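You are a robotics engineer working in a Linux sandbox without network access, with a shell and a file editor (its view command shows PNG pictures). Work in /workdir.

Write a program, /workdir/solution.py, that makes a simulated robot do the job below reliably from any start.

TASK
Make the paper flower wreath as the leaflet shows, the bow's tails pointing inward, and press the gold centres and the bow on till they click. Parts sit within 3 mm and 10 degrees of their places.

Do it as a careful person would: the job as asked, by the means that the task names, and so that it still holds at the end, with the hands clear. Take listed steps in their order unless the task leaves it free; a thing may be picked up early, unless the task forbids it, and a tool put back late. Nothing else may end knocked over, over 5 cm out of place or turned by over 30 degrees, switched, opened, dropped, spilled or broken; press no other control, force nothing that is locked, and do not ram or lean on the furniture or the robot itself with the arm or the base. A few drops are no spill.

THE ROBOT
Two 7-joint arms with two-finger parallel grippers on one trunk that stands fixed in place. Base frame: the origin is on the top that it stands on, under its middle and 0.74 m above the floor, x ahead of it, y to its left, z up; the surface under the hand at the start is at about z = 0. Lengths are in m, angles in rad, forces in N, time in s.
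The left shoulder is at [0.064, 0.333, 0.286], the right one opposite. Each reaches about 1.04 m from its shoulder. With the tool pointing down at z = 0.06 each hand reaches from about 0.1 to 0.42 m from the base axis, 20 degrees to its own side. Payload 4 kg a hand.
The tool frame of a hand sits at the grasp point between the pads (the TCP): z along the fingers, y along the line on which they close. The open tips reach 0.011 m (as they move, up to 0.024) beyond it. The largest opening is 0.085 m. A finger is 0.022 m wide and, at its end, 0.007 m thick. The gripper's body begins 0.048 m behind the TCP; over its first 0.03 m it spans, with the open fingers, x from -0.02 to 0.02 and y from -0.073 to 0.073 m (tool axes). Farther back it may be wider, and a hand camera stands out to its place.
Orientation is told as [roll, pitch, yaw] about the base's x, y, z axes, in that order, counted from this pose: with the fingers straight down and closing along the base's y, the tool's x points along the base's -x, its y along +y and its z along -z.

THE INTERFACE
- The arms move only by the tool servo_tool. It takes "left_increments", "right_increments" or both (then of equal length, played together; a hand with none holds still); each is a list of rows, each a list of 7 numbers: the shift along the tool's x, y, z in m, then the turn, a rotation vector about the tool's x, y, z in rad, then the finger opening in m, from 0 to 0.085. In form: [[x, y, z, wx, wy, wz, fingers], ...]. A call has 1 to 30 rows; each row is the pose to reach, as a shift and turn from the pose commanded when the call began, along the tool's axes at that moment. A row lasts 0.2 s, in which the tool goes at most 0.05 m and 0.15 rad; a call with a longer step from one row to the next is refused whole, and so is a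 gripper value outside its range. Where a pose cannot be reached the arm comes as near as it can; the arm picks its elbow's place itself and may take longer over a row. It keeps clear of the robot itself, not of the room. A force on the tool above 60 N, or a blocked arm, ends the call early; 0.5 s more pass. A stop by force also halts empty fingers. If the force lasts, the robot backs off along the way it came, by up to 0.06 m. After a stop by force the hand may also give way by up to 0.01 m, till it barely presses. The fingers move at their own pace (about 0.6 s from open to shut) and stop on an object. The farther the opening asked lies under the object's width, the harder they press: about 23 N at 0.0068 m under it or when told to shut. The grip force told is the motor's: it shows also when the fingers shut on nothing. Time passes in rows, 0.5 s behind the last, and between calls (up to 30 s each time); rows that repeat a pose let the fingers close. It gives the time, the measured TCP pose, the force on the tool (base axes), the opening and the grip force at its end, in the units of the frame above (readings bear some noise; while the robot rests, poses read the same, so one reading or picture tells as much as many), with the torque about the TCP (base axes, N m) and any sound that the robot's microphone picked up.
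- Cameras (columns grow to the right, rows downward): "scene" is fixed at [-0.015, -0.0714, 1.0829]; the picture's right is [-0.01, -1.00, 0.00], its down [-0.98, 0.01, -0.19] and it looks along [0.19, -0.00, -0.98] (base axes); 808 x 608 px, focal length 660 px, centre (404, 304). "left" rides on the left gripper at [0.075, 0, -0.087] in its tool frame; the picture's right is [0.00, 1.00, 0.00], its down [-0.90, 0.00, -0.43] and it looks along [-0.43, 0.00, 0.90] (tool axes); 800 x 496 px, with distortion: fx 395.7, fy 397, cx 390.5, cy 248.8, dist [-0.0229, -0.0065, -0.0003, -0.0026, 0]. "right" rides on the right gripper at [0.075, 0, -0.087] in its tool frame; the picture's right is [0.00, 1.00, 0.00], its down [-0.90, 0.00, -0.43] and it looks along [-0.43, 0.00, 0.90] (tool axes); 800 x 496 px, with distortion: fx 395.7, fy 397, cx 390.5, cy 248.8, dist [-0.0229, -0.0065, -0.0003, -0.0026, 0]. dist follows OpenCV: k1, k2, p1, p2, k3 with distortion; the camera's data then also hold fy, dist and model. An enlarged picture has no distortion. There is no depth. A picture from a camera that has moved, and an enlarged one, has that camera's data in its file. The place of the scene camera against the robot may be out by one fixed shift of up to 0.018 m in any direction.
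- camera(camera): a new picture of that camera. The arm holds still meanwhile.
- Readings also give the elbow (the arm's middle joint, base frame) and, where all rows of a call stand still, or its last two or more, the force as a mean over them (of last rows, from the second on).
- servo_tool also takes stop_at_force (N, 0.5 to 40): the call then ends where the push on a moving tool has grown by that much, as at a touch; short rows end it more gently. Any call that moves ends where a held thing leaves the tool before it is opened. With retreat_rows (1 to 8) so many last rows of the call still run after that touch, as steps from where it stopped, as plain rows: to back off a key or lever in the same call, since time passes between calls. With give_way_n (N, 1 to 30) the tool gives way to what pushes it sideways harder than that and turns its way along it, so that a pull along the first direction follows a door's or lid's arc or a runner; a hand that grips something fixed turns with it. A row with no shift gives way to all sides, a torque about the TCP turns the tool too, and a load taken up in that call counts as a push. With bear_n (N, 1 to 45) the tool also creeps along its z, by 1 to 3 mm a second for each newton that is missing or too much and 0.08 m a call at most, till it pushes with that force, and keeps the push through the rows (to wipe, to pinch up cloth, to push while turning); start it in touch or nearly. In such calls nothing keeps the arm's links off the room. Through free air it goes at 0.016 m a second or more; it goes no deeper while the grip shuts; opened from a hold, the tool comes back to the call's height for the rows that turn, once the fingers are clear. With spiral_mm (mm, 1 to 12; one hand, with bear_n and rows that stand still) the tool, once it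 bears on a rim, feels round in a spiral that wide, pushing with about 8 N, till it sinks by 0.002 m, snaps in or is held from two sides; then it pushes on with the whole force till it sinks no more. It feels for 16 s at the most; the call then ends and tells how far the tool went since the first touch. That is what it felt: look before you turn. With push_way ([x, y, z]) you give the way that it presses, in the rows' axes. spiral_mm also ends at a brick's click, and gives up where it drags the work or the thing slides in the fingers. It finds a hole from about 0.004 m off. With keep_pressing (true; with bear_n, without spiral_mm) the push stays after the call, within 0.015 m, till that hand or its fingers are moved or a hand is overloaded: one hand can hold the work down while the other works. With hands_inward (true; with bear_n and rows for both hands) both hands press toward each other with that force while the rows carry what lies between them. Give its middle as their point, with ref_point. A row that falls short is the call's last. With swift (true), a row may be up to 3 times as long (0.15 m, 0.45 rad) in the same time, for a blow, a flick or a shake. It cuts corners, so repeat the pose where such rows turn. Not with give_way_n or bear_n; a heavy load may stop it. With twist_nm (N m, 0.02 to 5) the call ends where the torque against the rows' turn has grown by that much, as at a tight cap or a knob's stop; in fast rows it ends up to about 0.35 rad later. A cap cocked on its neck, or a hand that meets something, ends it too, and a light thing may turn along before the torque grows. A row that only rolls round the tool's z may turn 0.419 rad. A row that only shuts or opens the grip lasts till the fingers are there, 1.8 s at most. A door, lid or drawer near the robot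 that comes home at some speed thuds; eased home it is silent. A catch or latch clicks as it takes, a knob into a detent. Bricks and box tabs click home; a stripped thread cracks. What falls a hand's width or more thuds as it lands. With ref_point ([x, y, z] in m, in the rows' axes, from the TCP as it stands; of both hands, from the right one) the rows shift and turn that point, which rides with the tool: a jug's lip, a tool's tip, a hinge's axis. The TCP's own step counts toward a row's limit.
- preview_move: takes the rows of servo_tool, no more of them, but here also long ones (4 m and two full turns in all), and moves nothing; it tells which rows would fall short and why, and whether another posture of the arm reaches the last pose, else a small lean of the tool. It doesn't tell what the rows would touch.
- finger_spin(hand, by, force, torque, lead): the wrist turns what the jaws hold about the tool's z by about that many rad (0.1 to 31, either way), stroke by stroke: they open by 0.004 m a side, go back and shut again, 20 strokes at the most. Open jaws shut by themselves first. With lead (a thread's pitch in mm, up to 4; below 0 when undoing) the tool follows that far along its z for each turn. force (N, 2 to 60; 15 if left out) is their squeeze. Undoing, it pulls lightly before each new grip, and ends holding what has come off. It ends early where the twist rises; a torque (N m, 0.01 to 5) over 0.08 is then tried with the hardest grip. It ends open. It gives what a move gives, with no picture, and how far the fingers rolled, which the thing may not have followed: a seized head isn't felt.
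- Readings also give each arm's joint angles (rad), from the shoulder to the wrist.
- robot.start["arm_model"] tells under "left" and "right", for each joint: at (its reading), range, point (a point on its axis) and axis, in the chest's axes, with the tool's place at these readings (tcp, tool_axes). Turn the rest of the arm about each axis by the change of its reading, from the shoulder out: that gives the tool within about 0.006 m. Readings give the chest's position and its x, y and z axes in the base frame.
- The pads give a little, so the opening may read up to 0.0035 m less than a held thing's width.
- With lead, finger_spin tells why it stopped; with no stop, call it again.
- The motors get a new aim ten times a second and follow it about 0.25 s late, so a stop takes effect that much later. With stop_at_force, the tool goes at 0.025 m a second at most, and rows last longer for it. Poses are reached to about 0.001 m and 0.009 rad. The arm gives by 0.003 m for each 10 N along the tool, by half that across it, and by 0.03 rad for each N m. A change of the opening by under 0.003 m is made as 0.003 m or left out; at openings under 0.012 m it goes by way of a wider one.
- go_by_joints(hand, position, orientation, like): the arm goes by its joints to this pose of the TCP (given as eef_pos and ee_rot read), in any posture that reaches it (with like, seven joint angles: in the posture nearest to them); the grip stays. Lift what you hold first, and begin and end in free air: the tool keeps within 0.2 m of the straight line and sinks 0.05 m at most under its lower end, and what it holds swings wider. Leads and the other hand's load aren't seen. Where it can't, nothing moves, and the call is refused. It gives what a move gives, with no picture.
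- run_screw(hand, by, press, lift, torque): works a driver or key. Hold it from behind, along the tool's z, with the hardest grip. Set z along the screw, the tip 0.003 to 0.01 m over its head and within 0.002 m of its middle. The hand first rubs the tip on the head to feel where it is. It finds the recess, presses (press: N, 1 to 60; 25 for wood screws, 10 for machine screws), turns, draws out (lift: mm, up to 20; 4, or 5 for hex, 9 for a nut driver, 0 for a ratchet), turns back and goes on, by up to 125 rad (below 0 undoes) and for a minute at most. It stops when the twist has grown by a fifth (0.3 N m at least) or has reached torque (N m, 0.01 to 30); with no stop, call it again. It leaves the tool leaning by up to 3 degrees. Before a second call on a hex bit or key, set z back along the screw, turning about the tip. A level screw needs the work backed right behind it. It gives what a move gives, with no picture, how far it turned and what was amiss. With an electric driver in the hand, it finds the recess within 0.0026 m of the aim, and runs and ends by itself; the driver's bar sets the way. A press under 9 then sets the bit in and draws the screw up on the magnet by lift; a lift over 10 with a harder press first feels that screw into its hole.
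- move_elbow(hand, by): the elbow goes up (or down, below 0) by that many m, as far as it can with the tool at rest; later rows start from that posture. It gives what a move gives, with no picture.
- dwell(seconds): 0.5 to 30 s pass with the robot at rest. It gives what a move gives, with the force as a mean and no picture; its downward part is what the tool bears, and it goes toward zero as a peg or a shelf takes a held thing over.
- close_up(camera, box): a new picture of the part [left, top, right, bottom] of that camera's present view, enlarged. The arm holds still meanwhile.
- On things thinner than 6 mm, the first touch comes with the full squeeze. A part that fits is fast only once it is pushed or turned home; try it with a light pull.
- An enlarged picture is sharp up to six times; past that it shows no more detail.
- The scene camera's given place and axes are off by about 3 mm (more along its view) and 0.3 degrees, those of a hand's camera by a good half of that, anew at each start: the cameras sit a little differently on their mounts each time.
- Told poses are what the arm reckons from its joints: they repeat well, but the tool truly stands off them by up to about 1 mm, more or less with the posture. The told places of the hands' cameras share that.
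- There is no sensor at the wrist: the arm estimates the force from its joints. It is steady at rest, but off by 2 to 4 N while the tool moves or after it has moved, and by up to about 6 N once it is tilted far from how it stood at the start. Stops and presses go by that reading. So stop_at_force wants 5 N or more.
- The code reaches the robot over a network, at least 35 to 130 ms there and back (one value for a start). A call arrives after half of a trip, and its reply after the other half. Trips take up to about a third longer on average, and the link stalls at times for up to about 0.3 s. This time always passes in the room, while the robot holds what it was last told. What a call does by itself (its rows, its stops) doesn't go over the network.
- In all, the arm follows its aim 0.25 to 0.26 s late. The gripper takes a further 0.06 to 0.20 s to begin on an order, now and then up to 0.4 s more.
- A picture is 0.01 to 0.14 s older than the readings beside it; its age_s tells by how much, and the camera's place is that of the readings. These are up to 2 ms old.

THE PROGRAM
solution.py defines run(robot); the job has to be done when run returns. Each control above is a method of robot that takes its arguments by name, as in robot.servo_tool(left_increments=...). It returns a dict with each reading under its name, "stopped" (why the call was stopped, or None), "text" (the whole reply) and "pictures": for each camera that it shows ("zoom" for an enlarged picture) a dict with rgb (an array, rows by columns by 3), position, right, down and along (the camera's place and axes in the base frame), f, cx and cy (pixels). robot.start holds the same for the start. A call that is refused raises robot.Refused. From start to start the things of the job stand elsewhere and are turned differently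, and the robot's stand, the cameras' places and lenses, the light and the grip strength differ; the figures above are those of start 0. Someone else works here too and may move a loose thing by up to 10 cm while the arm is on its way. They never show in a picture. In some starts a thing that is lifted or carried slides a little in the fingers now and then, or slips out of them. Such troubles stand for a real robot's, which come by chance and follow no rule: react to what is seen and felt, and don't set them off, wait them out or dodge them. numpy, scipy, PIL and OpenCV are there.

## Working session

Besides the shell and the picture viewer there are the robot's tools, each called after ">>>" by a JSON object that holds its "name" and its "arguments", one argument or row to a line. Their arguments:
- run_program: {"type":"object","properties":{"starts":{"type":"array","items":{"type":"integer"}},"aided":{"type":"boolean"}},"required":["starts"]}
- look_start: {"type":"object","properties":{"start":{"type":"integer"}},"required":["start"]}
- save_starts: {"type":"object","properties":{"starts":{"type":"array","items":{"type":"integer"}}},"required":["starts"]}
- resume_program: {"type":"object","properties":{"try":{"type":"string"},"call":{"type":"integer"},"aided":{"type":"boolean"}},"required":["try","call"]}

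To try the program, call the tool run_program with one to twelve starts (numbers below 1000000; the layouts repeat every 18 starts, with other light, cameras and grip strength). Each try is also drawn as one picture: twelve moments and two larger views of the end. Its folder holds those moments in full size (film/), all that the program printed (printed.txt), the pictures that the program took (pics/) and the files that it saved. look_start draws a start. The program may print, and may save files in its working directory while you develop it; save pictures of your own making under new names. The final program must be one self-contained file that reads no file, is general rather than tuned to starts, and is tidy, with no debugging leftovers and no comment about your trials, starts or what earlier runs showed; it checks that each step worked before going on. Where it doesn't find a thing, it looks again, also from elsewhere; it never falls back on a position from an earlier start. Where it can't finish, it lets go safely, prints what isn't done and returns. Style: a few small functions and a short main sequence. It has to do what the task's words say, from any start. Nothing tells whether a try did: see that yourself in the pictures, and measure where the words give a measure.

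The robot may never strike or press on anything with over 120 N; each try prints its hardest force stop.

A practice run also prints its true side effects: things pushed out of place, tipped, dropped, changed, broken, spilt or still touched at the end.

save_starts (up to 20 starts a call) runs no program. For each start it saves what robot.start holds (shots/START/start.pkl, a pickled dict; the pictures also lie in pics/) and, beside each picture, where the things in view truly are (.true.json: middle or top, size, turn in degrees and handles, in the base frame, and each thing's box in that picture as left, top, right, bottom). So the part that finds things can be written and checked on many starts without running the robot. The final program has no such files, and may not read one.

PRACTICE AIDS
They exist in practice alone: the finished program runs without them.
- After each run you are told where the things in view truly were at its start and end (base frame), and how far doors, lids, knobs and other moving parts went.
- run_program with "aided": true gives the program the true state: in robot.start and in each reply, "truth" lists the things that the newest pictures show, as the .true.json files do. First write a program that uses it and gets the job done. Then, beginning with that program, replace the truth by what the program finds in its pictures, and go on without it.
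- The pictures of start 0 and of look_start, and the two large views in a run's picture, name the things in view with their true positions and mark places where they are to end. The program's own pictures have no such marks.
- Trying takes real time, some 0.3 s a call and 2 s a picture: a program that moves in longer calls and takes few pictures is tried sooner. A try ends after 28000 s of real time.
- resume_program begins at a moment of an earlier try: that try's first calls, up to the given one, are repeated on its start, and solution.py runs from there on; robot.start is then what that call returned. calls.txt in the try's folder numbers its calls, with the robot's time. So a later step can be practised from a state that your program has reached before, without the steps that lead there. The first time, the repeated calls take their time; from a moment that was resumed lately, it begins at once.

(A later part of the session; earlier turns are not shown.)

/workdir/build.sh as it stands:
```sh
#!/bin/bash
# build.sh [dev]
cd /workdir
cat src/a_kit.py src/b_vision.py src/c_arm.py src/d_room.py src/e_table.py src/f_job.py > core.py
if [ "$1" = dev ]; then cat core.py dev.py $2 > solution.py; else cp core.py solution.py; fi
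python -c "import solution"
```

>>> {"name": "run_program", "arguments": {
  "starts": [1008,1009,1010,1011,1012,1013,1014,1015,1016,1017,1018,1019],
  "aided": false
}}

```text
start 1008: the program ran to its end; ended at 602 s after 383 calls; force stops 0; side effects: none; picture: runs/043_start1008/film.png
truly, at the start (base frame, m): wreath ring middle [0.314, -0.079, 0.012], turned 179.0 degrees; leaf rosette middle [0.195, 0.174, 0.005], turned 9.0 degrees; large white flower middle [0.265, -0.426, 0.004], turned 17.0 degrees; leaf rosette middle [0.131, -0.099, 0.005], turned 125.0 degrees; large red flower middle [0.397, -0.293, 0.004], turned -167.0 degrees; small red flower middle [0.336, -0.495, 0.003], turned -157.0 degrees; leaf rosette middle [0.385, 0.172, 0.005], turned 138.0 degrees; large blue flower middle [0.36, -0.388, 0.004], turned 150.0 degrees; small blue flower middle [0.103, 0.003, 0.003], turned -93.0 degrees; gold flower centre middle [0.254, -0.206, 0.006], turned 89.0 degrees; gold flower centre middle [0.16, 0.012, 0.006], turned 146.0 degrees; gold flower centre middle [0.307, -0.252, 0.006], turned 145.0 degrees; wreath leaflet middle [0.58, -0.145, 0.133], turned -94.0 degrees; blue snowflake t-shirt middle [0.376, -0.796, 0.024], its own corners (two of the hem, then the upper outer ends) [[0.352, -0.781, 0.002], [0.298, -0.754, 0.003], [0.314, -0.738, 0.004], [0.444, -0.819, 0.001]], the middle of its top edge [0.342, -0.681, 0.002], 26% lying open
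truly, at the end (base frame, m): wreath ring middle [0.313, -0.079, 0.012], turned 180.0 degrees; leaf rosette middle [0.314, -0.008, 0.014], turned 0.0 degrees; large white flower middle [0.38, -0.056, 0.016], turned 91.0 degrees; small white flower middle [0.38, -0.055, 0.018], turned 59.0 degrees; leaf rosette middle [0.38, -0.055, 0.014], turned 180.0 degrees; large red flower middle [0.314, -0.008, 0.016], turned -90.0 degrees; small red flower middle [0.313, -0.008, 0.018], turned -60.0 degrees; leaf rosette middle [0.246, -0.054, 0.014], turned 121.0 degrees; large blue flower middle [0.247, -0.054, 0.016], turned -90.0 degrees; small blue flower middle [0.247, -0.055, 0.018], turned -60.0 degrees; gold flower centre middle [0.38, -0.055, 0.025], turned 109.0 degrees; gold flower centre middle [0.314, -0.008, 0.025], turned 165.0 degrees; gold flower centre middle [0.246, -0.054, 0.025], turned -175.0 degrees; purple paper bow middle [0.313, -0.141, 0.015], turned 180.0 degrees
Trouble with the red small: it is not where it was seen.
Trouble with the blue small: the part left the fingers.
The wreath is done.

start 1009: the program ran to its end; ended at 546 s after 331 calls; force stops 0; side effects: none; picture: runs/043_start1009/film.png
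truly, at the start (base frame, m): wreath ring middle [0.32, -0.12, 0.012], turned -90.0 degrees; leaf rosette middle [0.131, -0.085, 0.005], turned 100.0 degrees; large white flower middle [0.075, -0.217, 0.004], turned -104.0 degrees; small white flower middle [0.486, 0.204, 0.003], turned 7.0 degrees; leaf rosette middle [0.464, -0.419, 0.005], turned 165.0 degrees; large red flower middle [0.4, -0.31, 0.004], turned 144.0 degrees; small red flower middle [0.149, -0.169, 0.003], turned 157.0 degrees; leaf rosette middle [0.155, 0.157, 0.005], turned -29.0 degrees; large blue flower middle [0.3, -0.37, 0.004], turned -88.0 degrees; small blue flower middle [0.332, 0.19, 0.003], turned -18.0 degrees; gold flower centre middle [0.137, 0.012, 0.006], turned -137.0 degrees; gold flower centre middle [0.301, 0.056, 0.006], turned 156.0 degrees; gold flower centre middle [0.449, -0.133, 0.006], turned 77.0 degrees; purple paper bow middle [0.334, -0.485, 0.006], turned 23.0 degrees; wreath leaflet middle [0.58, -0.129, 0.133], turned -93.0 degrees
truly, at the end (base frame, m): wreath ring middle [0.319, -0.118, 0.012], turned -90.0 degrees; leaf rosette middle [0.295, -0.051, 0.014], turned 90.0 degrees; large white flower middle [0.295, -0.051, 0.016], turned -60.0 degrees; small white flower middle [0.294, -0.051, 0.018], turned -30.0 degrees; leaf rosette middle [0.295, -0.185, 0.014], turned -150.0 degrees; large red flower middle [0.248, -0.119, 0.016], turned -120.0 degrees; small red flower middle [0.248, -0.118, 0.018], turned 150.0 degrees; leaf rosette middle [0.249, -0.118, 0.014], turned -30.0 degrees; large blue flower middle [0.295, -0.185, 0.016], turned 1.0 degrees; small blue flower middle [0.295, -0.185, 0.018], turned -90.0 degrees; gold flower centre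 middle [0.248, -0.118, 0.025], turned -147.0 degrees; gold flower centre middle [0.295, -0.051, 0.025], turned 146.0 degrees; gold flower centre middle [0.295, -0.185, 0.025], turned 47.0 degrees; purple paper bow middle [0.381, -0.118, 0.015], turned -90.0 degrees
The wreath is done.

start 1010: the program ran to its end; ended at 569 s after 339 calls; force stops 0; side effects: none; picture: runs/043_start1010/film.png
truly, at the start (base frame, m): wreath ring middle [0.222, 0.01, 0.012], turned -94.0 degrees; leaf rosette middle [0.335, 0.266, 0.005], turned 30.0 degrees; large white flower middle [0.254, -0.167, 0.004], turned 168.0 degrees; small white flower middle [0.317, 0.19, 0.003], turned 49.0 degrees; leaf rosette middle [0.009, -0.203, 0.005], turned -169.0 degrees; large red flower middle [0.095, 0.245, 0.004], turned -97.0 degrees; small red flower middle [0.189, -0.141, 0.003], turned 116.0 degrees; leaf rosette middle [0.257, 0.352, 0.005], turned -100.0 degrees; large blue flower middle [0.35, -0.184, 0.004], turned 70.0 degrees; small blue flower middle [0.24, 0.202, 0.003], turned -106.0 degrees; gold flower centre middle [0.192, 0.154, 0.006], turned -120.0 degrees; gold flower centre middle [0.177, 0.281, 0.006], turned -174.0 degrees; gold flower centre middle [0.376, -0.061, 0.006], turned -23.0 degrees; wreath leaflet middle [0.505, 0.011, 0.133], turned -89.0 degrees
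truly, at the end (base frame, m): wreath ring middle [0.222, 0.01, 0.012], turned -94.0 degrees; leaf rosette middle [0.202, 0.078, 0.014], turned 26.0 degrees; large white flower middle [0.202, 0.078, 0.016], turned 177.0 degrees; small white flower middle [0.202, 0.078, 0.018], turned 26.0 degrees; leaf rosette middle [0.151, 0.015, 0.014], turned 146.0 degrees; large red flower middle [0.151, 0.015, 0.016], turned -63.0 degrees; small red flower middle [0.151, 0.015, 0.018], turned 146.0 degrees; leaf rosette middle [0.193, -0.054, 0.014], turned -154.0 degrees; large blue flower middle [0.193, -0.055, 0.016], turned 117.0 degrees; small blue flower middle [0.193, -0.055, 0.018], turned -154.0 degrees; gold flower centre middle [0.202, 0.078, 0.025], turned -114.0 degrees; gold flower centre middle [0.193, -0.055, 0.025], turned 132.0 degrees; gold flower centre middle [0.151, 0.015, 0.025], turned -98.0 degrees; purple paper bow middle [0.284, 0.006, 0.015], turned -94.0 degrees
The wreath is done.

start 1011: the program ran to its end; ended at 553 s after 330 calls; force stops 0; side effects: none; picture: runs/043_start1011/film.png
truly, at the start (base frame, m): wreath ring middle [0.285, 0.049, 0.012], turned -82.0 degrees; leaf rosette middle [0.276, 0.221, 0.005], turned -149.0 degrees; large white flower middle [0.114, -0.049, 0.004], turned 41.0 degrees; small white flower middle [0.416, 0.337, 0.003], turned 0.0 degrees; leaf rosette middle [0.202, -0.169, 0.005], turned -79.0 degrees; large red flower middle [0.175, 0.248, 0.004], turned 116.0 degrees; small red flower middle [0.339, -0.134, 0.003], turned 18.0 degrees; leaf rosette middle [0.262, 0.312, 0.005], turned 51.0 degrees; large blue flower middle [0.092, -0.201, 0.004], turned 101.0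 degrees; small blue flower middle [0.361, 0.208, 0.003], turned 107.0 degrees; gold flower centre middle [0.352, 0.357, 0.006], turned -24.0 degrees; gold flower centre middle [0.369, 0.31, 0.006], turned 155.0 degrees; gold flower centre middle [0.359, -0.197, 0.006], turned 142.0 degrees; purple paper bow middle [0.087, 0.084, 0.006], turned -46.0 degrees; wreath leaflet middle [0.53, 0.096, 0.133], turned -90.0 degrees
truly, at the end (base frame, m): wreath ring middle [0.285, 0.048, 0.012], turned -82.0 degrees; leaf rosette middle [0.252, 0.111, 0.014], turned -142.0 degrees; large white flower middle [0.252, 0.112, 0.016], turned 69.0 degrees; small white flower middle [0.252, 0.111, 0.018], turned -22.0 degrees; leaf rosette middle [0.27, -0.021, 0.014], turned -82.0 degrees; large red flower middle [0.215, 0.039, 0.016], turned 69.0 degrees; small red flower middle [0.215, 0.039, 0.018], turned 38.0 degrees; leaf rosette middle [0.214, 0.039, 0.014], turned -22.0 degrees; large blue flower middle [0.27, -0.021, 0.016], turned 129.0 degrees; small blue flower middle [0.27, -0.021, 0.018], turned 98.0 degrees; gold flower centre middle [0.27, -0.021, 0.025], turned -125.0 degrees; gold flower centre middle [0.252, 0.111, 0.025], turned 93.0 degrees; gold flower centre middle [0.215, 0.039, 0.025], turned -140.0 degrees; purple paper bow middle [0.347, 0.057, 0.015], turned -82.0 degrees; wreath leaflet middle [0.53, 0.096, 0.133], turned -90.0 degrees
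Trouble with the green leaf: it is not where it was seen.
Trouble with the gold centre: it is not where it was seen.
The wreath is done.

start 1012: the program ran to its end; ended at 635 s after 369 calls; force stops 0; side effects: none; picture: runs/043_start1012/film.png
truly, at the start (base frame, m): wreath ring middle [0.262, -0.013, 0.012], turned -90.0 degrees; leaf rosette middle [0.318, 0.398, 0.005], turned 153.0 degrees; large white flower middle [0.402, -0.009, 0.004], turned -87.0 degrees; small white flower middle [0.405, 0.078, 0.003], turned -87.0 degrees; leaf rosette middle [0.072, -0.102, 0.005], turned -33.0 degrees; large red flower middle [0.333, 0.148, 0.004], turned 54.0 degrees; small red flower middle [0.311, -0.148, 0.003], turned -1.0 degrees; leaf rosette middle [0.193, 0.362, 0.005], turned 60.0 degrees; large blue flower middle [0.438, -0.255, 0.004], turned -149.0 degrees; small blue flower middle [0.039, 0.192, 0.003], turned 134.0 degrees; gold flower centre middle [0.251, 0.221, 0.006], turned -75.0 degrees; gold flower centre middle [0.132, 0.182, 0.006], turned 109.0 degrees; gold flower centre middle [0.356, -0.18, 0.006], turned 100.0 degrees; purple paper bow middle [0.131, -0.214, 0.006], turned -133.0 degrees; wreath leaflet middle [0.551, 0.03, 0.133], turned -90.0 degrees
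truly, at the end (base frame, m): wreath ring middle [0.262, -0.012, 0.012], turned -89.0 degrees; leaf rosette middle [0.238, -0.079, 0.014], turned 31.0 degrees; large white flower middle [0.237, 0.054, 0.016], turned -118.0 degrees; small white flower middle [0.237, 0.054, 0.018], turned -90.0 degrees; leaf rosette middle [0.237, 0.055, 0.014], turned -29.0 degrees; large red flower middle [0.191, -0.012, 0.016], turned 61.0 degrees; small red flower middle [0.191, -0.013, 0.018], turned 30.0 degrees; leaf rosette middle [0.191, -0.012, 0.014], turned -29.0 degrees; large blue flower middle [0.239, -0.079, 0.016], turned -178.0 degrees; small blue flower middle [0.238, -0.079, 0.018], turned 90.0 degrees; gold flower centre middle [0.238, -0.079, 0.025], turned -84.0 degrees; gold flower centre middle [0.191, -0.013, 0.025], turned -171.0 degrees; gold flower centre middle [0.237, 0.055, 0.025], turned 131.0 degrees; purple paper bow middle [0.324, -0.011, 0.015], turned -90.0 degrees; blue snowflake t-shirt middle [0.326, -0.646, 0.024], its own corners (two of the hem, then the upper outer ends) [[0.302, -0.631, 0.002], [0.248, -0.604, 0.003], [0.264, -0.588, 0.004], [0.394, -0.669, 0.001]], the middle of its top edge [0.292, -0.531, 0.002], 26% lying open
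Trouble with the green leaf: the fingers did not close on it.
Trouble with the green leaf: it is not where it was seen.
Trouble with the gold centre: it is not where it was seen.
Trouble with the gold centre: it is not where it was seen.
Trouble with the gold centre: the part left the fingers.
The wreath is done.

start 1013: the program ran to its end; ended at 506 s after 322 calls; force stops 0; side effects: none; picture: runs/043_start1013/film.png
truly, at the start (base frame, m): wreath ring middle [0.347, -0.059, 0.012], turned -82.0 degrees; leaf rosette middle [0.163, 0.089, 0.005], turned 130.0 degrees; large white flower middle [0.041, -0.104, 0.004], turned -69.0 degrees; small white flower middle [0.562, 0.231, 0.003], turned -27.0 degrees; leaf rosette middle [0.24, -0.221, 0.005], turned 0.0 degrees; large red flower middle [0.266, 0.144, 0.004], turned -148.0 degrees; small red flower middle [0.177, -0.042, 0.003], turned -159.0 degrees; leaf rosette middle [0.416, 0.17, 0.005], turned -15.0 degrees; large blue flower middle [0.383, -0.237, 0.004], turned -175.0 degrees; small blue flower middle [0.381, 0.256, 0.003], turned 22.0 degrees; gold flower centre middle [0.188, 0.212, 0.006], turned -85.0 degrees; gold flower centre middle [0.254, 0.28, 0.006], turned -103.0 degrees; gold flower centre middle [0.365, 0.076, 0.006], turned 176.0 degrees; purple paper bow middle [0.08, -0.236, 0.006], turned -87.0 degrees; wreath leaflet middle [0.597, -0.048, 0.133], turned -91.0 degrees
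truly, at the end (base frame, m): wreath ring middle [0.347, -0.059, 0.012], turned -82.0 degrees; leaf rosette middle [0.313, 0.004, 0.014], turned 98.0 degrees; large white flower middle [0.313, 0.004, 0.016], turned -52.0 degrees; small white flower middle [0.314, 0.004, 0.018], turned -22.0 degrees; leaf rosette middle [0.277, -0.069, 0.014], turned 38.0 degrees; large red flower middle [0.277, -0.069, 0.016], turned -171.0 degrees; small red flower middle [0.276, -0.069, 0.018], turned -142.0 degrees; leaf rosette middle [0.332, -0.128, 0.014], turned -82.0 degrees; large blue flower middle [0.332, -0.128, 0.016], turned -171.0 degrees; small blue flower middle [0.332, -0.128, 0.018], turned -82.0 degrees; gold flower centre middle [0.277, -0.069, 0.025], turned -147.0 degrees; gold flower centre middle [0.332, -0.128, 0.025], turned 175.0 degrees; gold flower centre middle [0.313, 0.004, 0.025], turned 154.0 degrees; purple paper bow middle [0.408, -0.05, 0.015], turned -82.0 degrees
Trouble with the gold centre: it is not where it was seen.
The wreath is done.

start 1014: the program ran to its end; ended at 732 s after 411 calls; force stops 0; side effects: none; picture: runs/043_start1014/film.png
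truly, at the start (base frame, m): wreath ring middle [0.251, 0.19, 0.012], turned 126.0 degrees; leaf rosette middle [0.712, 0.212, 0.005], turned 173.0 degrees; large white flower middle [-0.001, 0.179, 0.004], turned 163.0 degrees; small white flower middle [0.632, 0.405, 0.003], turned -169.0 degrees; leaf rosette middle [0.227, -0.163, 0.005], turned -44.0 degrees; large red flower middle [0.575, 0.231, 0.004], turned 143.0 degrees; small red flower middle [0.335, 0.017, 0.003], turned 107.0 degrees; leaf rosette middle [0.511, 0.31, 0.005], turned -91.0 degrees; large blue flower middle [0.137, 0.041, 0.004], turned 135.0 degrees; small blue flower middle [0.385, 0.104, 0.003], turned 125.0 degrees; gold flower centre middle [0.371, 0.493, 0.006], turned -7.0 degrees; gold flower centre middle [0.464, 0.176, 0.006], turned 153.0 degrees; gold flower centre middle [0.458, 0.242, 0.006], turned 55.0 degrees; purple paper bow middle [0.254, -0.068, 0.006], turned 57.0 degrees; wreath leaflet middle [0.541, -0.02, 0.133], turned -134.0 degrees
truly, at the end (base frame, m): wreath ring middle [0.252, 0.19, 0.012], turned 126.0 degrees; leaf rosette middle [0.232, 0.258, 0.014], turned -113.0 degrees; large white flower middle [0.311, 0.151, 0.016], turned 97.0 degrees; small white flower middle [0.311, 0.151, 0.018], turned 126.0 degrees; leaf rosette middle [0.309, 0.233, 0.014], turned -54.0 degrees; large red flower middle [0.309, 0.233, 0.016], turned 97.0 degrees; small red flower middle [0.309, 0.233, 0.018], turned 66.0 degrees; leaf rosette middle [0.311, 0.151, 0.014], turned -114.0 degrees; large blue flower middle [0.232, 0.258, 0.016], turned 157.0 degrees; small blue flower middle [0.232, 0.259, 0.018], turned 126.0 degrees; gold flower centre middle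 [0.232, 0.259, 0.025], turned -33.0 degrees; gold flower centre middle [0.311, 0.151, 0.025], turned 179.0 degrees; gold flower centre middle [0.309, 0.232, 0.025], turned 40.0 degrees; purple paper bow middle [0.202, 0.154, 0.015], turned 127.0 degrees; wreath leaflet middle [0.541, -0.02, 0.133], turned -134.0 degrees
Trouble with the red large: it is not where it was seen.
Trouble with the gold centre: it is not where it was seen.
Trouble with the gold centre: the right arm was stopped on its way.
The wreath is done.

start 1015: the program ran to its end; ended at 559 s after 337 calls; force stops 0; side effects: none; picture: runs/043_start1015/film.png
truly, at the start (base frame, m): wreath ring middle [0.31, -0.129, 0.012], turned -91.0 degrees; leaf rosette middle [0.124, -0.078, 0.005], turned 71.0 degrees; large white flower middle [0.444, -0.312, 0.004], turned 138.0 degrees; small white flower middle [0.334, 0.088, 0.003], turned 164.0 degrees; leaf rosette middle [0.137, -0.204, 0.005], turned 109.0 degrees; large red flower middle [0.296, 0.018, 0.004], turned -82.0 degrees; small red flower middle [0.225, -0.423, 0.003], turned -144.0 degrees; leaf rosette middle [0.105, 0.015, 0.005], turned 86.0 degrees; large blue flower middle [0.362, -0.307, 0.004], turned 58.0 degrees; small blue flower middle [0.235, 0.052, 0.003], turned 172.0 degrees; gold flower centre middle [0.376, 0.247, 0.006], turned -48.0 degrees; gold flower centre middle [0.104, 0.149, 0.006], turned -89.0 degrees; gold flower centre middle [0.495, -0.405, 0.006], turned 35.0 degrees; purple paper bow middle [0.403, -0.431, 0.006], turned -40.0 degrees; wreath leaflet middle [0.602, -0.141, 0.133], turned -91.0 degrees; blue snowflake t-shirt middle [0.376, -0.796, 0.024], its own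 corners (two of the hem, then the upper outer ends) [[0.352, -0.781, 0.002], [0.298, -0.754, 0.003], [0.314, -0.738, 0.004], [0.444, -0.819, 0.001]], the middle of its top edge [0.342, -0.681, 0.002], 26% lying open
truly, at the end (base frame, m): wreath ring middle [0.31, -0.129, 0.012], turned -90.0 degrees; leaf rosette middle [0.286, -0.062, 0.014], turned 90.0 degrees; large white flower middle [0.287, -0.062, 0.016], turned -179.0 degrees; small white flower middle [0.286, -0.062, 0.018], turned 150.0 degrees; leaf rosette middle [0.239, -0.128, 0.014], turned 90.0 degrees; large red flower middle [0.239, -0.128, 0.016], turned -60.0 degrees; small red flower middle [0.239, -0.128, 0.018], turned -31.0 degrees; leaf rosette middle [0.285, -0.196, 0.014], turned 90.0 degrees; large blue flower middle [0.286, -0.195, 0.016], turned 120.0 degrees; small blue flower middle [0.286, -0.195, 0.018], turned 149.0 degrees; gold flower centre middle [0.285, -0.196, 0.025], turned -141.0 degrees; gold flower centre middle [0.287, -0.062, 0.025], turned -100.0 degrees; gold flower centre middle [0.239, -0.128, 0.025], turned 85.0 degrees; purple paper bow middle [0.372, -0.13, 0.015], turned -90.0 degrees
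Trouble with the blue large: the fingers did not close on it.
Trouble with the blue large: it is not where it was seen.
The wreath is done.

start 1016: the program ran to its end; ended at 546 s after 325 calls; force stops 0; side effects: none; picture: runs/043_start1016/film.png
truly, at the start (base frame, m): wreath ring middle [0.33, -0.156, 0.012], turned -91.0 degrees; leaf rosette middle [0.484, 0.209, 0.005], turned -78.0 degrees; large white flower middle [0.214, -0.332, 0.004], turned -68.0 degrees; small white flower middle [0.367, 0.226, 0.003], turned -90.0 degrees; leaf rosette middle [0.123, -0.047, 0.005], turned 15.0 degrees; large red flower middle [0.437, 0.116, 0.004], turned 62.0 degrees; small red flower middle [0.141, -0.234, 0.003], turned 134.0 degrees; leaf rosette middle [0.297, 0.009, 0.005], turned -157.0 degrees; large blue flower middle [0.367, -0.445, 0.004], turned 63.0 degrees; small blue flower middle [0.317, 0.143, 0.003], turned -15.0 degrees; gold flower centre middle [0.379, 0.024, 0.006], turned 74.0 degrees; gold flower centre middle [0.148, 0.048, 0.006], turned -21.0 degrees; gold flower centre middle [0.209, -0.451, 0.006], turned -31.0 degrees; purple paper bow middle [0.075, -0.17, 0.006], turned -8.0 degrees; wreath leaflet middle [0.604, -0.142, 0.133], turned -90.0 degrees
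truly, at the end (base frame, m): wreath ring middle [0.33, -0.157, 0.012], turned -91.0 degrees; leaf rosette middle [0.305, -0.223, 0.014], turned -150.0 degrees; large white flower middle [0.307, -0.09, 0.016], turned 1.0 degrees; small white flower middle [0.307, -0.09, 0.018], turned -150.0 degrees; leaf rosette middle [0.259, -0.156, 0.014], turned 30.0 degrees; large red flower middle [0.259, -0.156, 0.016], turned 1.0 degrees; small red flower middle [0.258, -0.156, 0.018], turned 149.0 degrees; leaf rosette middle [0.306, -0.09, 0.014], turned -150.0 degrees; large blue flower middle [0.305, -0.223, 0.016], turned 120.0 degrees; small blue flower middle [0.304, -0.223, 0.018], turned -90.0 degrees; gold flower centre middle [0.307, -0.09, 0.025], turned 43.0 degrees; gold flower centre middle [0.259, -0.156, 0.025], turned -51.0 degrees; gold flower centre middle [0.304, -0.223, 0.025], turned 79.0 degrees; purple paper bow middle [0.392, -0.158, 0.015], turned -90.0 degrees
Trouble with the green leaf: the fingers did not close on it.
Trouble with the green leaf: it is not where it was seen.
The wreath is done.

start 1017: the program ran to its end; ended at 729 s after 423 calls; force stops 0; side effects: none; picture: runs/043_start1017/film.png
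truly, at the start (base frame, m): wreath ring middle [0.27, -0.07, 0.012], turned -90.0 degrees; leaf rosette middle [0.159, 0.1, 0.005], turned 25.0 degrees; large white flower middle [0.321, -0.21, 0.004], turned 39.0 degrees; small white flower middle [0.415, -0.035, 0.003], turned -77.0 degrees; leaf rosette middle [0.109, -0.189, 0.005], turned 109.0 degrees; large red flower middle [0.298, 0.066, 0.004], turned 8.0 degrees; small red flower middle [0.138, -0.275, 0.003], turned 46.0 degrees; leaf rosette middle [0.32, 0.262, 0.005], turned -5.0 degrees; large blue flower middle [0.184, -0.382, 0.004], turned -92.0 degrees; small blue flower middle [0.006, 0.168, 0.003], turned 131.0 degrees; gold flower centre middle [0.44, 0.204, 0.006], turned 101.0 degrees; gold flower centre middle [0.435, -0.141, 0.006], turned -161.0 degrees; gold flower centre middle [0.347, -0.408, 0.006], turned 100.0 degrees; purple paper bow middle [0.314, -0.307, 0.006], turned 129.0 degrees; wreath leaflet middle [0.559, -0.04, 0.133], turned -91.0 degrees; blue snowflake t-shirt middle [0.326, -0.746, 0.024], its own corners (two of the hem, then the upper outer ends) [[0.302, -0.731, 0.002], [0.248, -0.704, 0.003], [0.264, -0.688, 0.004], [0.394, -0.769, 0.001]], the middle of its top edge [0.292, -0.631, 0.002], 26% lying open
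truly, at the end (base frame, m): wreath ring middle [0.27, -0.07, 0.012], turned -90.0 degrees; leaf rosette middle [0.246, -0.003, 0.014], turned 30.0 degrees; large white flower middle [0.246, -0.003, 0.016], turned 62.0 degrees; small white flower middle [0.246, -0.004, 0.018], turned -90.0 degrees; leaf rosette middle [0.199, -0.07, 0.014], turned 90.0 degrees; large red flower middle [0.199, -0.07, 0.016], turned 1.0 degrees; small red flower middle [0.199, -0.071, 0.018], turned 90.0 degrees; leaf rosette middle [0.246, -0.137, 0.014], turned -90.0 degrees; large blue flower middle [0.246, -0.137, 0.016], turned 1.0 degrees; small blue flower middle [0.246, -0.136, 0.018], turned 30.0 degrees; gold flower centre middle [0.199, -0.07, 0.025], turned -160.0 degrees; gold flower centre middle [0.246, -0.003, 0.025], turned 169.0 degrees; gold flower centre middle [0.246, -0.137, 0.025], turned 129.0 degrees; purple paper bow middle [0.333, -0.07, 0.015], turned -90.0 degrees
Trouble with the blue large: it is not where it was seen.
Trouble with the gold centre: it is not where it was seen.
Trouble with the gold centre: the part left the fingers.
Trouble with the gold centre: it is not where it was seen.
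Trouble with the gold centre: it is not where it was seen.
Trouble with the gold centre: it is not where it was seen.
The wreath is done.

start 1018: the program ran to its end; ended at 812 s after 462 calls; force stops 0; side effects: none; picture: runs/043_start1018/film.png
truly, at the start (base frame, m): wreath ring middle [0.37, 0.235, 0.012], turned -133.0 degrees; leaf rosette middle [0.426, 0.407, 0.005], turned 19.0 degrees; large white flower middle [0.199, 0.044, 0.004], turned -28.0 degrees; small white flower middle [0.514, 0.306, 0.003], turned 104.0 degrees; leaf rosette middle [0.18, 0.35, 0.005], turned -16.0 degrees; large red flower middle [0.589, 0.382, 0.004], turned 156.0 degrees; small red flower middle [0.167, 0.219, 0.003], turned -44.0 degrees; leaf rosette middle [0.368, 0.523, 0.005], turned -152.0 degrees; large blue flower middle [0.319, -0.105, 0.004], turned 88.0 degrees; small blue flower middle [0.688, 0.405, 0.003], turned -130.0 degrees; gold flower centre middle [0.205, 0.265, 0.006], turned 114.0 degrees; gold flower centre middle [0.601, 0.568, 0.006], turned 64.0 degrees; gold flower centre middle [0.079, 0.248, 0.006], turned 10.0 degrees; purple paper bow middle [0.281, -0.013, 0.006], turned 139.0 degrees; wreath leaflet middle [0.55, 0.072, 0.133], turned -134.0 degrees
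truly, at the end (base frame, m): wreath ring middle [0.369, 0.235, 0.012], turned -133.0 degrees; leaf rosette middle [0.317, 0.284, 0.014], turned 47.0 degrees; large white flower middle [0.397, 0.3, 0.016], turned 17.0 degrees; small white flower middle [0.397, 0.3, 0.018], turned 106.0 degrees; leaf rosette middle [0.396, 0.3, 0.014], turned 106.0 degrees; large red flower middle [0.317, 0.284, 0.016], turned 137.0 degrees; small red flower middle [0.317, 0.283, 0.018], turned -74.0 degrees; leaf rosette middle [0.305, 0.203, 0.014], turned 167.0 degrees; large blue flower middle [0.305, 0.203, 0.016], turned 15.0 degrees; small blue flower middle [0.305, 0.203, 0.018], turned -74.0 degrees; gold flower centre middle [0.397, 0.3, 0.025], turned 155.0 degrees; gold flower centre middle [0.305, 0.203, 0.025], turned -10.0 degrees; gold flower centre middle [0.317, 0.284, 0.025], turned -24.0 degrees; purple paper bow middle [0.414, 0.192, 0.015], turned -134.0 degrees
Trouble with the green leaf: it is not where it was seen.
Trouble with the blue large: the part left the fingers.
The wreath is done.

start 1019: the program ran to its end; ended at 556 s after 350 calls; force stops 0; side effects: none; picture: runs/043_start1019/film.png
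truly, at the start (base frame, m): wreath ring middle [0.334, -0.113, 0.012], turned -82.0 degrees; leaf rosette middle [0.395, 0.132, 0.005], turned 24.0 degrees; large white flower middle [0.404, -0.464, 0.004], turned 71.0 degrees; small white flower middle [0.312, 0.198, 0.003], turned 93.0 degrees; large red flower middle [0.145, -0.028, 0.004], turned 42.0 degrees; small red flower middle [0.155, -0.315, 0.003], turned -173.0 degrees; leaf rosette middle [0.546, 0.2, 0.005], turned -123.0 degrees; large blue flower middle [0.166, -0.182, 0.004], turned 150.0 degrees; small blue flower middle [0.31, 0.055, 0.003], turned 58.0 degrees; gold flower centre middle [0.401, 0.023, 0.006], turned 72.0 degrees; gold flower centre middle [0.121, -0.117, 0.006], turned -164.0 degrees; gold flower centre middle [0.255, -0.28, 0.006], turned 148.0 degrees; purple paper bow middle [0.338, -0.378, 0.006], turned 168.0 degrees; wreath leaflet middle [0.571, -0.18, 0.133], turned -91.0 degrees
truly, at the end (base frame, m): wreath ring middle [0.333, -0.113, 0.012], turned -82.0 degrees; leaf rosette middle [0.3, -0.051, 0.014], turned -21.0 degrees; large white flower middle [0.3, -0.051, 0.016], turned 130.0 degrees; small white flower middle [0.3, -0.051, 0.018], turned 39.0 degrees; leaf rosette middle [0.319, -0.183, 0.014], turned -142.0 degrees; large red flower middle [0.263, -0.123, 0.016], turned 69.0 degrees; small red flower middle [0.263, -0.124, 0.018], turned 159.0 degrees; leaf rosette middle [0.263, -0.124, 0.014], turned 158.0 degrees; large blue flower middle [0.319, -0.183, 0.016], turned -170.0 degrees; small blue flower middle [0.319, -0.183, 0.018], turned 38.0 degrees; gold flower centre middle [0.3, -0.051, 0.025], turned 90.0 degrees; gold flower centre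 middle [0.263, -0.124, 0.025], turned -145.0 degrees; gold flower centre middle [0.319, -0.183, 0.025], turned 166.0 degrees; purple paper bow middle [0.395, -0.104, 0.015], turned -82.0 degrees
Trouble with the red small: the fingers did not close on it.
Trouble with the gold centre: it is not where it was seen.
The wreath is done.
```

```bash
cd /workdir && head -c 600 runs/043_start1014/calls.txt; echo; grep -n -i -E "stop(ped|s)? *[:=]|blocked" runs/043_start1014/calls.txt | cut -c1-250 | head; wc -l runs/043_start1014/calls.txt; cat runs/043_start1014/printed.txt; sed -n 255,345p runs/043_start1014/calls.txt | cut -c1-90 | awk '{printf "%s; ", $0}'
```

```text
1 16.5 s go_by_joints
2 24.0 s go_by_joints
3 24.1 s camera
4 27.5 s go_by_joints
5 27.6 s camera
6 29.7 s go_by_joints
7 29.8 s camera
8 30.3 s close_up
9 33.1 s go_by_joints
10 33.2 s camera
11 47.3 s servo_tool
12 50.8 s go_by_joints
13 50.9 s camera
14 51.4 s close_up
15 53.2 s servo_tool
16 55.6 s servo_tool
17 57.0 s servo_tool
18 59.3 s servo_tool
19 61.7 s go_by_joints
20 61.8 s close_up
21 61.9 s close_up
22 63.7 s servo_tool
23 65.3 s servo_tool
24 65.5 s close_up
25 67.1 s servo_tool
26 71.3 s servo_tool
27 71.4 s close_up
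28 73.1 s servo_tool
29 75.1 s servo_tool
30 75.2 s close_up
411 runs/043_start1014/calls.txt
Trouble with the red large: it is not where it was seen.
Trouble with the gold centre: it is not where it was seen.
Trouble with the gold centre: the right arm was stopped on its way.
The wreath is done.
255 471.1 s go_by_joints; 256 471.2 s camera; 257 471.8 s close_up; 258 474.6 s go_by_joints; 259 474.7 s camera; 260 479.0 s go_by_joints; 261 480.9 s go_by_joints; 262 481.0 s camera; 263 481.5 s close_up; 264 484.4 s servo_tool; 265 486.8 s servo_tool; 266 488.2 s servo_tool; 267 490.2 s servo_tool; 268 492.8 s go_by_joints; 269 492.9 s close_up; 270 493.0 s close_up; 271 494.6 s servo_tool; 272 496.2 s servo_tool; 273 496.4 s close_up; 274 497.8 s servo_tool; 275 500.2 s servo_tool; 276 500.3 s close_up; 277 502.0 s servo_tool; 278 503.7 s servo_tool; 279 505.1 s servo_tool; 280 506.7 s servo_tool; 281 508.3 s servo_tool; 282 509.7 s servo_tool; 283 511.1 s servo_tool; 284 512.7 s servo_tool; 285 517.2 s go_by_joints; 286 518.6 s servo_tool; 287 522.4 s go_by_joints; 288 522.5 s camera; 289 523.1 s close_up; 290 525.2 s servo_tool; 291 527.6 s servo_tool; 292 529.2 s servo_tool; 293 531.2 s servo_tool; 294 533.4 s go_by_joints; 295 533.5 s close_up; 296 533.6 s close_up; 297 535.3 s servo_tool; 298 536.7 s servo_tool; 299 536.8 s close_up; 300 538.2 s servo_tool; 301 540.6 s servo_tool; 302 540.7 s close_up; 303 542.4 s servo_tool; 304 544.0 s servo_tool; 305 545.4 s servo_tool; 306 546.6 s servo_tool; 307 548.2 s servo_tool; 308 549.8 s servo_tool; 309 552.5 s servo_tool; 310 555.5 s go_by_joints; 311 555.6 s camera; 312 556.1 s close_up; 313 558.1 s servo_tool; 314 560.5 s servo_tool; 315 562.4 s servo_tool; 316 564.4 s servo_tool; 317 569.1 s go_by_joints; 318 570.5 s servo_tool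; 319 573.1 s servo_tool; 320 574.9 s servo_tool; 321 576.9 s servo_tool; 322 582.0 s go_by_joints; 323 583.2 s servo_tool; 324 585.6 s go_by_joints; 325 587.8 s go_by_joints; 326 587.9 s camera; 327 588.5 s close_up; 328 590.5 s servo_tool; 329 593.0 s servo_tool; 330 594.4 s servo_tool; 331 596.4 s servo_tool; 332 597.8 s go_by_joints; 333 598.6 s go_by_joints; 334 602.0 s go_by_joints; 335 603.4 s servo_tool; 336 606.0 s servo_tool; 337 607.6 s servo_tool; 338 609.6 s servo_tool; 339 612.4 s servo_tool; 340 613.3 s go_by_joints; 341 613.4 s camera; 342 614.0 s close_up; 343 616.3 s go_by_joints; 344 616.4 s camera; 345 617.1 s close_up; 
```

View /workdir/runs/043_start1014/film.png

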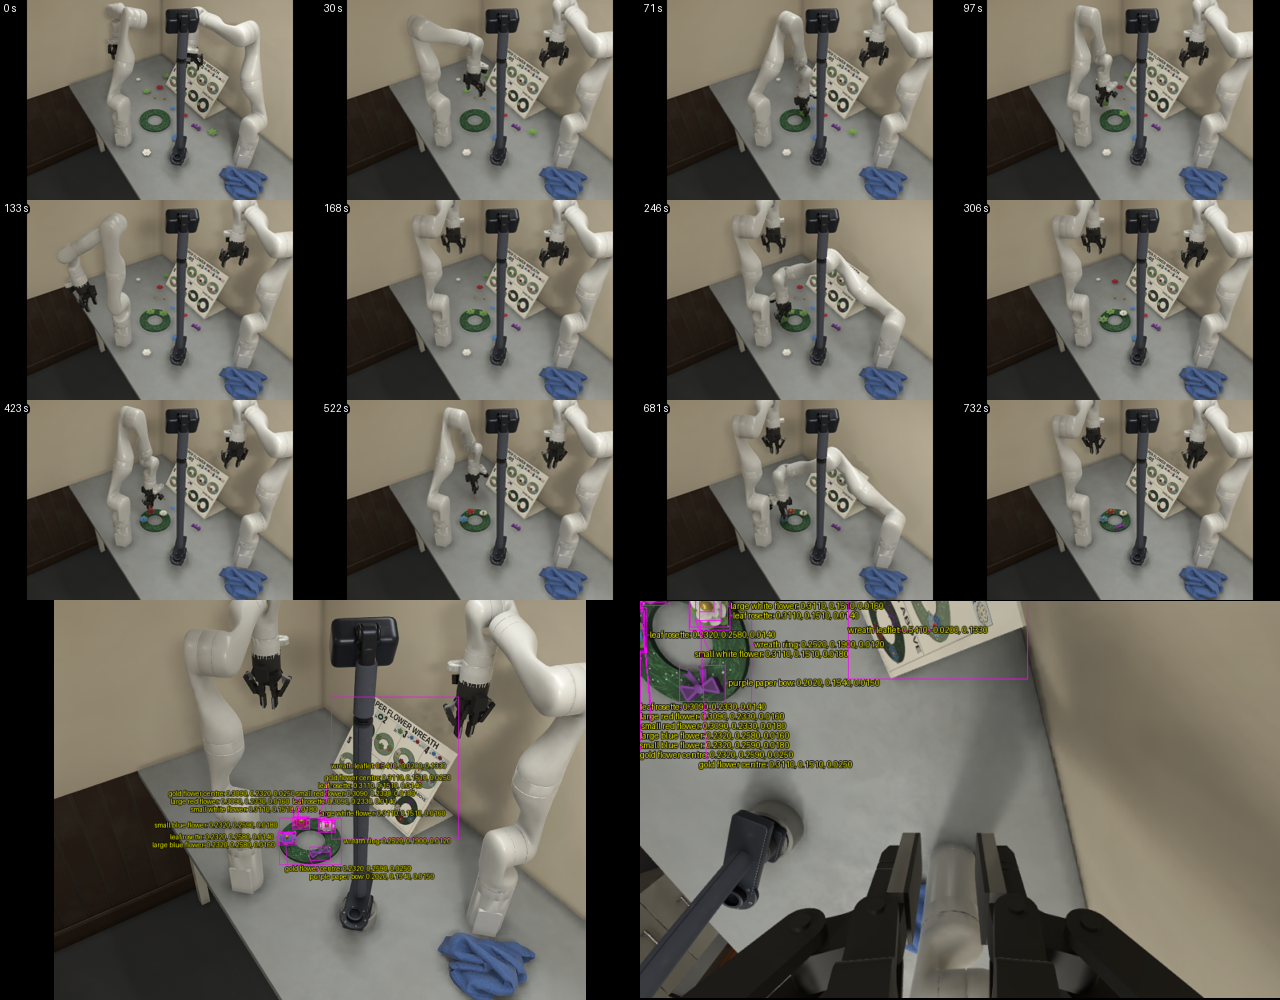

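```bash
cd /workdir && ./build.sh dev
```

```text
(no output)
```

>>> {"name": "run_program", "arguments": {
  "starts": [1014,1017,1019],
  "aided": true
}}

```text
start 1014: the program ran to its end; ended at 702 s after 401 calls; force stops 0; side effects: none; picture: runs/044_start1014/film.png
truly, at the start (base frame, m): wreath ring middle [0.251, 0.19, 0.012], turned 126.0 degrees; leaf rosette middle [0.712, 0.212, 0.005], turned 173.0 degrees; large white flower middle [-0.001, 0.179, 0.004], turned 163.0 degrees; small white flower middle [0.632, 0.405, 0.003], turned -169.0 degrees; leaf rosette middle [0.227, -0.163, 0.005], turned -44.0 degrees; large red flower middle [0.575, 0.231, 0.004], turned 143.0 degrees; small red flower middle [0.335, 0.017, 0.003], turned 107.0 degrees; leaf rosette middle [0.511, 0.31, 0.005], turned -91.0 degrees; large blue flower middle [0.137, 0.041, 0.004], turned 135.0 degrees; small blue flower middle [0.385, 0.104, 0.003], turned 125.0 degrees; gold flower centre middle [0.371, 0.493, 0.006], turned -7.0 degrees; gold flower centre middle [0.464, 0.176, 0.006], turned 153.0 degrees; gold flower centre middle [0.458, 0.242, 0.006], turned 55.0 degrees; purple paper bow middle [0.254, -0.068, 0.006], turned 57.0 degrees; wreath leaflet middle [0.541, -0.02, 0.133], turned -134.0 degrees
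truly, at the end (base frame, m): wreath ring middle [0.252, 0.19, 0.012], turned 126.0 degrees; leaf rosette middle [0.232, 0.258, 0.014], turned -114.0 degrees; large white flower middle [0.311, 0.15, 0.016], turned -83.0 degrees; small white flower middle [0.31, 0.15, 0.018], turned 126.0 degrees; leaf rosette middle [0.309, 0.232, 0.014], turned -54.0 degrees; large red flower middle [0.309, 0.232, 0.016], turned 97.0 degrees; small red flower middle [0.309, 0.231, 0.018], turned 66.0 degrees; leaf rosette middle [0.311, 0.15, 0.014], turned -115.0 degrees; large blue flower middle [0.233, 0.258, 0.016], turned 156.0 degrees; small blue flower middle [0.232, 0.258, 0.018], turned 126.0 degrees; gold flower centre middle [0.232, 0.258, 0.025], turned 15.0 degrees; gold flower centre middle [0.311, 0.15, 0.025], turned 138.0 degrees; gold flower centre middle [0.309, 0.232, 0.025], turned 40.0 degrees; purple paper bow middle [0.202, 0.153, 0.015], turned 126.0 degrees; wreath leaflet middle [0.541, -0.02, 0.133], turned -134.0 degrees
[88] Trouble with the green leaf: it is not where it was seen.
[133] Trouble with the white large: the part left the fingers.
[151] Trouble with the white large: the part left the fingers.
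[400] The wreath is done.
VERDICT 13 [0.9 1.  0. ]

start 1017: the program ran to its end; ended at 762 s after 452 calls; force stops 0; side effects: none; picture: runs/044_start1017/film.png
truly, at the start (base frame, m): wreath ring middle [0.27, -0.07, 0.012], turned -90.0 degrees; leaf rosette middle [0.159, 0.1, 0.005], turned 25.0 degrees; large white flower middle [0.321, -0.21, 0.004], turned 39.0 degrees; small white flower middle [0.415, -0.035, 0.003], turned -77.0 degrees; leaf rosette middle [0.109, -0.189, 0.005], turned 109.0 degrees; large red flower middle [0.298, 0.066, 0.004], turned 8.0 degrees; small red flower middle [0.138, -0.275, 0.003], turned 46.0 degrees; leaf rosette middle [0.32, 0.262, 0.005], turned -5.0 degrees; large blue flower middle [0.184, -0.382, 0.004], turned -92.0 degrees; small blue flower middle [0.006, 0.168, 0.003], turned 131.0 degrees; gold flower centre middle [0.44, 0.204, 0.006], turned 101.0 degrees; gold flower centre middle [0.435, -0.141, 0.006], turned -161.0 degrees; gold flower centre middle [0.347, -0.408, 0.006], turned 100.0 degrees; purple paper bow middle [0.314, -0.307, 0.006], turned 129.0 degrees; wreath leaflet middle [0.559, -0.04, 0.133], turned -91.0 degrees; blue snowflake t-shirt middle [0.326, -0.746, 0.024], its own corners (two of the hem, then the upper outer ends) [[0.302, -0.731, 0.002], [0.248, -0.704, 0.003], [0.264, -0.688, 0.004], [0.394, -0.769, 0.001]], the middle of its top edge [0.292, -0.631, 0.002], 26% lying open
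truly, at the end (base frame, m): wreath ring middle [0.27, -0.07, 0.012], turned -90.0 degrees; leaf rosette middle [0.246, -0.003, 0.014], turned 31.0 degrees; large white flower middle [0.246, -0.004, 0.016], turned 61.0 degrees; small white flower middle [0.246, -0.003, 0.018], turned -90.0 degrees; leaf rosette middle [0.199, -0.07, 0.014], turned 90.0 degrees; large red flower middle [0.199, -0.07, 0.016], turned 0.0 degrees; small red flower middle [0.199, -0.07, 0.018], turned 90.0 degrees; leaf rosette middle [0.246, -0.137, 0.014], turned -90.0 degrees; large blue flower middle [0.246, -0.137, 0.016], turned -59.0 degrees; small blue flower middle [0.246, -0.137, 0.018], turned 31.0 degrees; gold flower centre middle [0.246, -0.003, 0.025], turned 168.0 degrees; gold flower centre middle [0.346, -0.408, 0.006], turned 100.0 degrees; purple paper bow middle [0.314, -0.307, 0.006], turned 129.0 degrees; wreath leaflet middle [0.559, -0.04, 0.133], turned -91.0 degrees
[134] Trouble with the blue large: it is not where it was seen.
[253] Trouble with the gold centre: it is not where it was seen.
[282] Trouble with the gold centre: it is not where it was seen.
[293] Trouble with the gold centre: the fingers did not close on it.
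[301] Trouble with the gold centre: the fingers did not close on it.
[309] Trouble with the gold centre: the fingers did not close on it.
[317] Trouble with the gold centre: the fingers did not close on it.
[325] Trouble with the gold centre: the fingers did not close on it.
[333] Trouble with the gold centre: the fingers did not close on it.
[341] Trouble with the gold centre: the fingers did not close on it.
[353] Trouble with the gold centre: the fingers did not close on it.
[361] Trouble with the gold centre: the fingers did not close on it.
[369] Trouble with the gold centre: the fingers did not close on it.
[380] Trouble with the gold centre: the fingers did not close on it.
[388] Trouble with the gold centre: the fingers did not close on it.
[396] Trouble with the gold centre: the fingers did not close on it.
[404] Trouble with the gold centre: the fingers did not close on it.
[412] Trouble with the gold centre: the fingers did not close on it.
[423] Trouble with the gold centre: the fingers did not close on it.
[431] Trouble with the gold centre: the fingers did not close on it.
[442] Trouble with the gold centre: the fingers did not close on it.
[450] Trouble with the gold centre: the fingers did not close on it.
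[451] Stopped: the gold centre could not be put on.
[451] Not done: the gold centre on the red peg.
[451] Not done: the gold centre on the blue peg.
[451] Not done: the purple bow on the bow peg.
VERDICT 11 [237.7 141.    9. ]

start 1019: the program ran to its end; ended at 589 s after 366 calls; force stops 0; side effects: none; picture: runs/044_start1019/film.png
truly, at the start (base frame, m): wreath ring middle [0.334, -0.113, 0.012], turned -82.0 degrees; leaf rosette middle [0.395, 0.132, 0.005], turned 24.0 degrees; large white flower middle [0.404, -0.464, 0.004], turned 71.0 degrees; small white flower middle [0.312, 0.198, 0.003], turned 93.0 degrees; large red flower middle [0.145, -0.028, 0.004], turned 42.0 degrees; small red flower middle [0.155, -0.315, 0.003], turned -173.0 degrees; leaf rosette middle [0.546, 0.2, 0.005], turned -123.0 degrees; large blue flower middle [0.166, -0.182, 0.004], turned 150.0 degrees; small blue flower middle [0.31, 0.055, 0.003], turned 58.0 degrees; gold flower centre middle [0.401, 0.023, 0.006], turned 72.0 degrees; gold flower centre middle [0.121, -0.117, 0.006], turned -164.0 degrees; gold flower centre middle [0.255, -0.28, 0.006], turned 148.0 degrees; purple paper bow middle [0.338, -0.378, 0.006], turned 168.0 degrees; wreath leaflet middle [0.571, -0.18, 0.133], turned -91.0 degrees
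truly, at the end (base frame, m): wreath ring middle [0.334, -0.113, 0.012], turned -82.0 degrees; leaf rosette middle [0.301, -0.05, 0.014], turned -23.0 degrees; large white flower middle [0.302, -0.05, 0.016], turned 128.0 degrees; small white flower middle [0.302, -0.05, 0.018], turned 37.0 degrees; leaf rosette middle [0.32, -0.182, 0.014], turned -143.0 degrees; large red flower middle [0.264, -0.123, 0.016], turned 68.0 degrees; small red flower middle [0.264, -0.122, 0.018], turned -143.0 degrees; leaf rosette middle [0.264, -0.123, 0.014], turned 157.0 degrees; large blue flower middle [0.319, -0.182, 0.016], turned -172.0 degrees; small blue flower middle [0.32, -0.182, 0.018], turned 37.0 degrees; gold flower centre middle [0.301, -0.05, 0.025], turned 88.0 degrees; gold flower centre middle [0.264, -0.123, 0.025], turned -126.0 degrees; gold flower centre middle [0.319, -0.182, 0.025], turned 146.0 degrees; purple paper bow middle [0.396, -0.105, 0.015], turned -82.0 degrees
[185] Trouble with the red small: the fingers did not close on it.
[243] Trouble with the gold centre: it is not where it was seen.
[329] Trouble with the purple bow: it is not where it was seen.
[365] The wreath is done.
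VERDICT 13 [1.4 1.  0. ]
```

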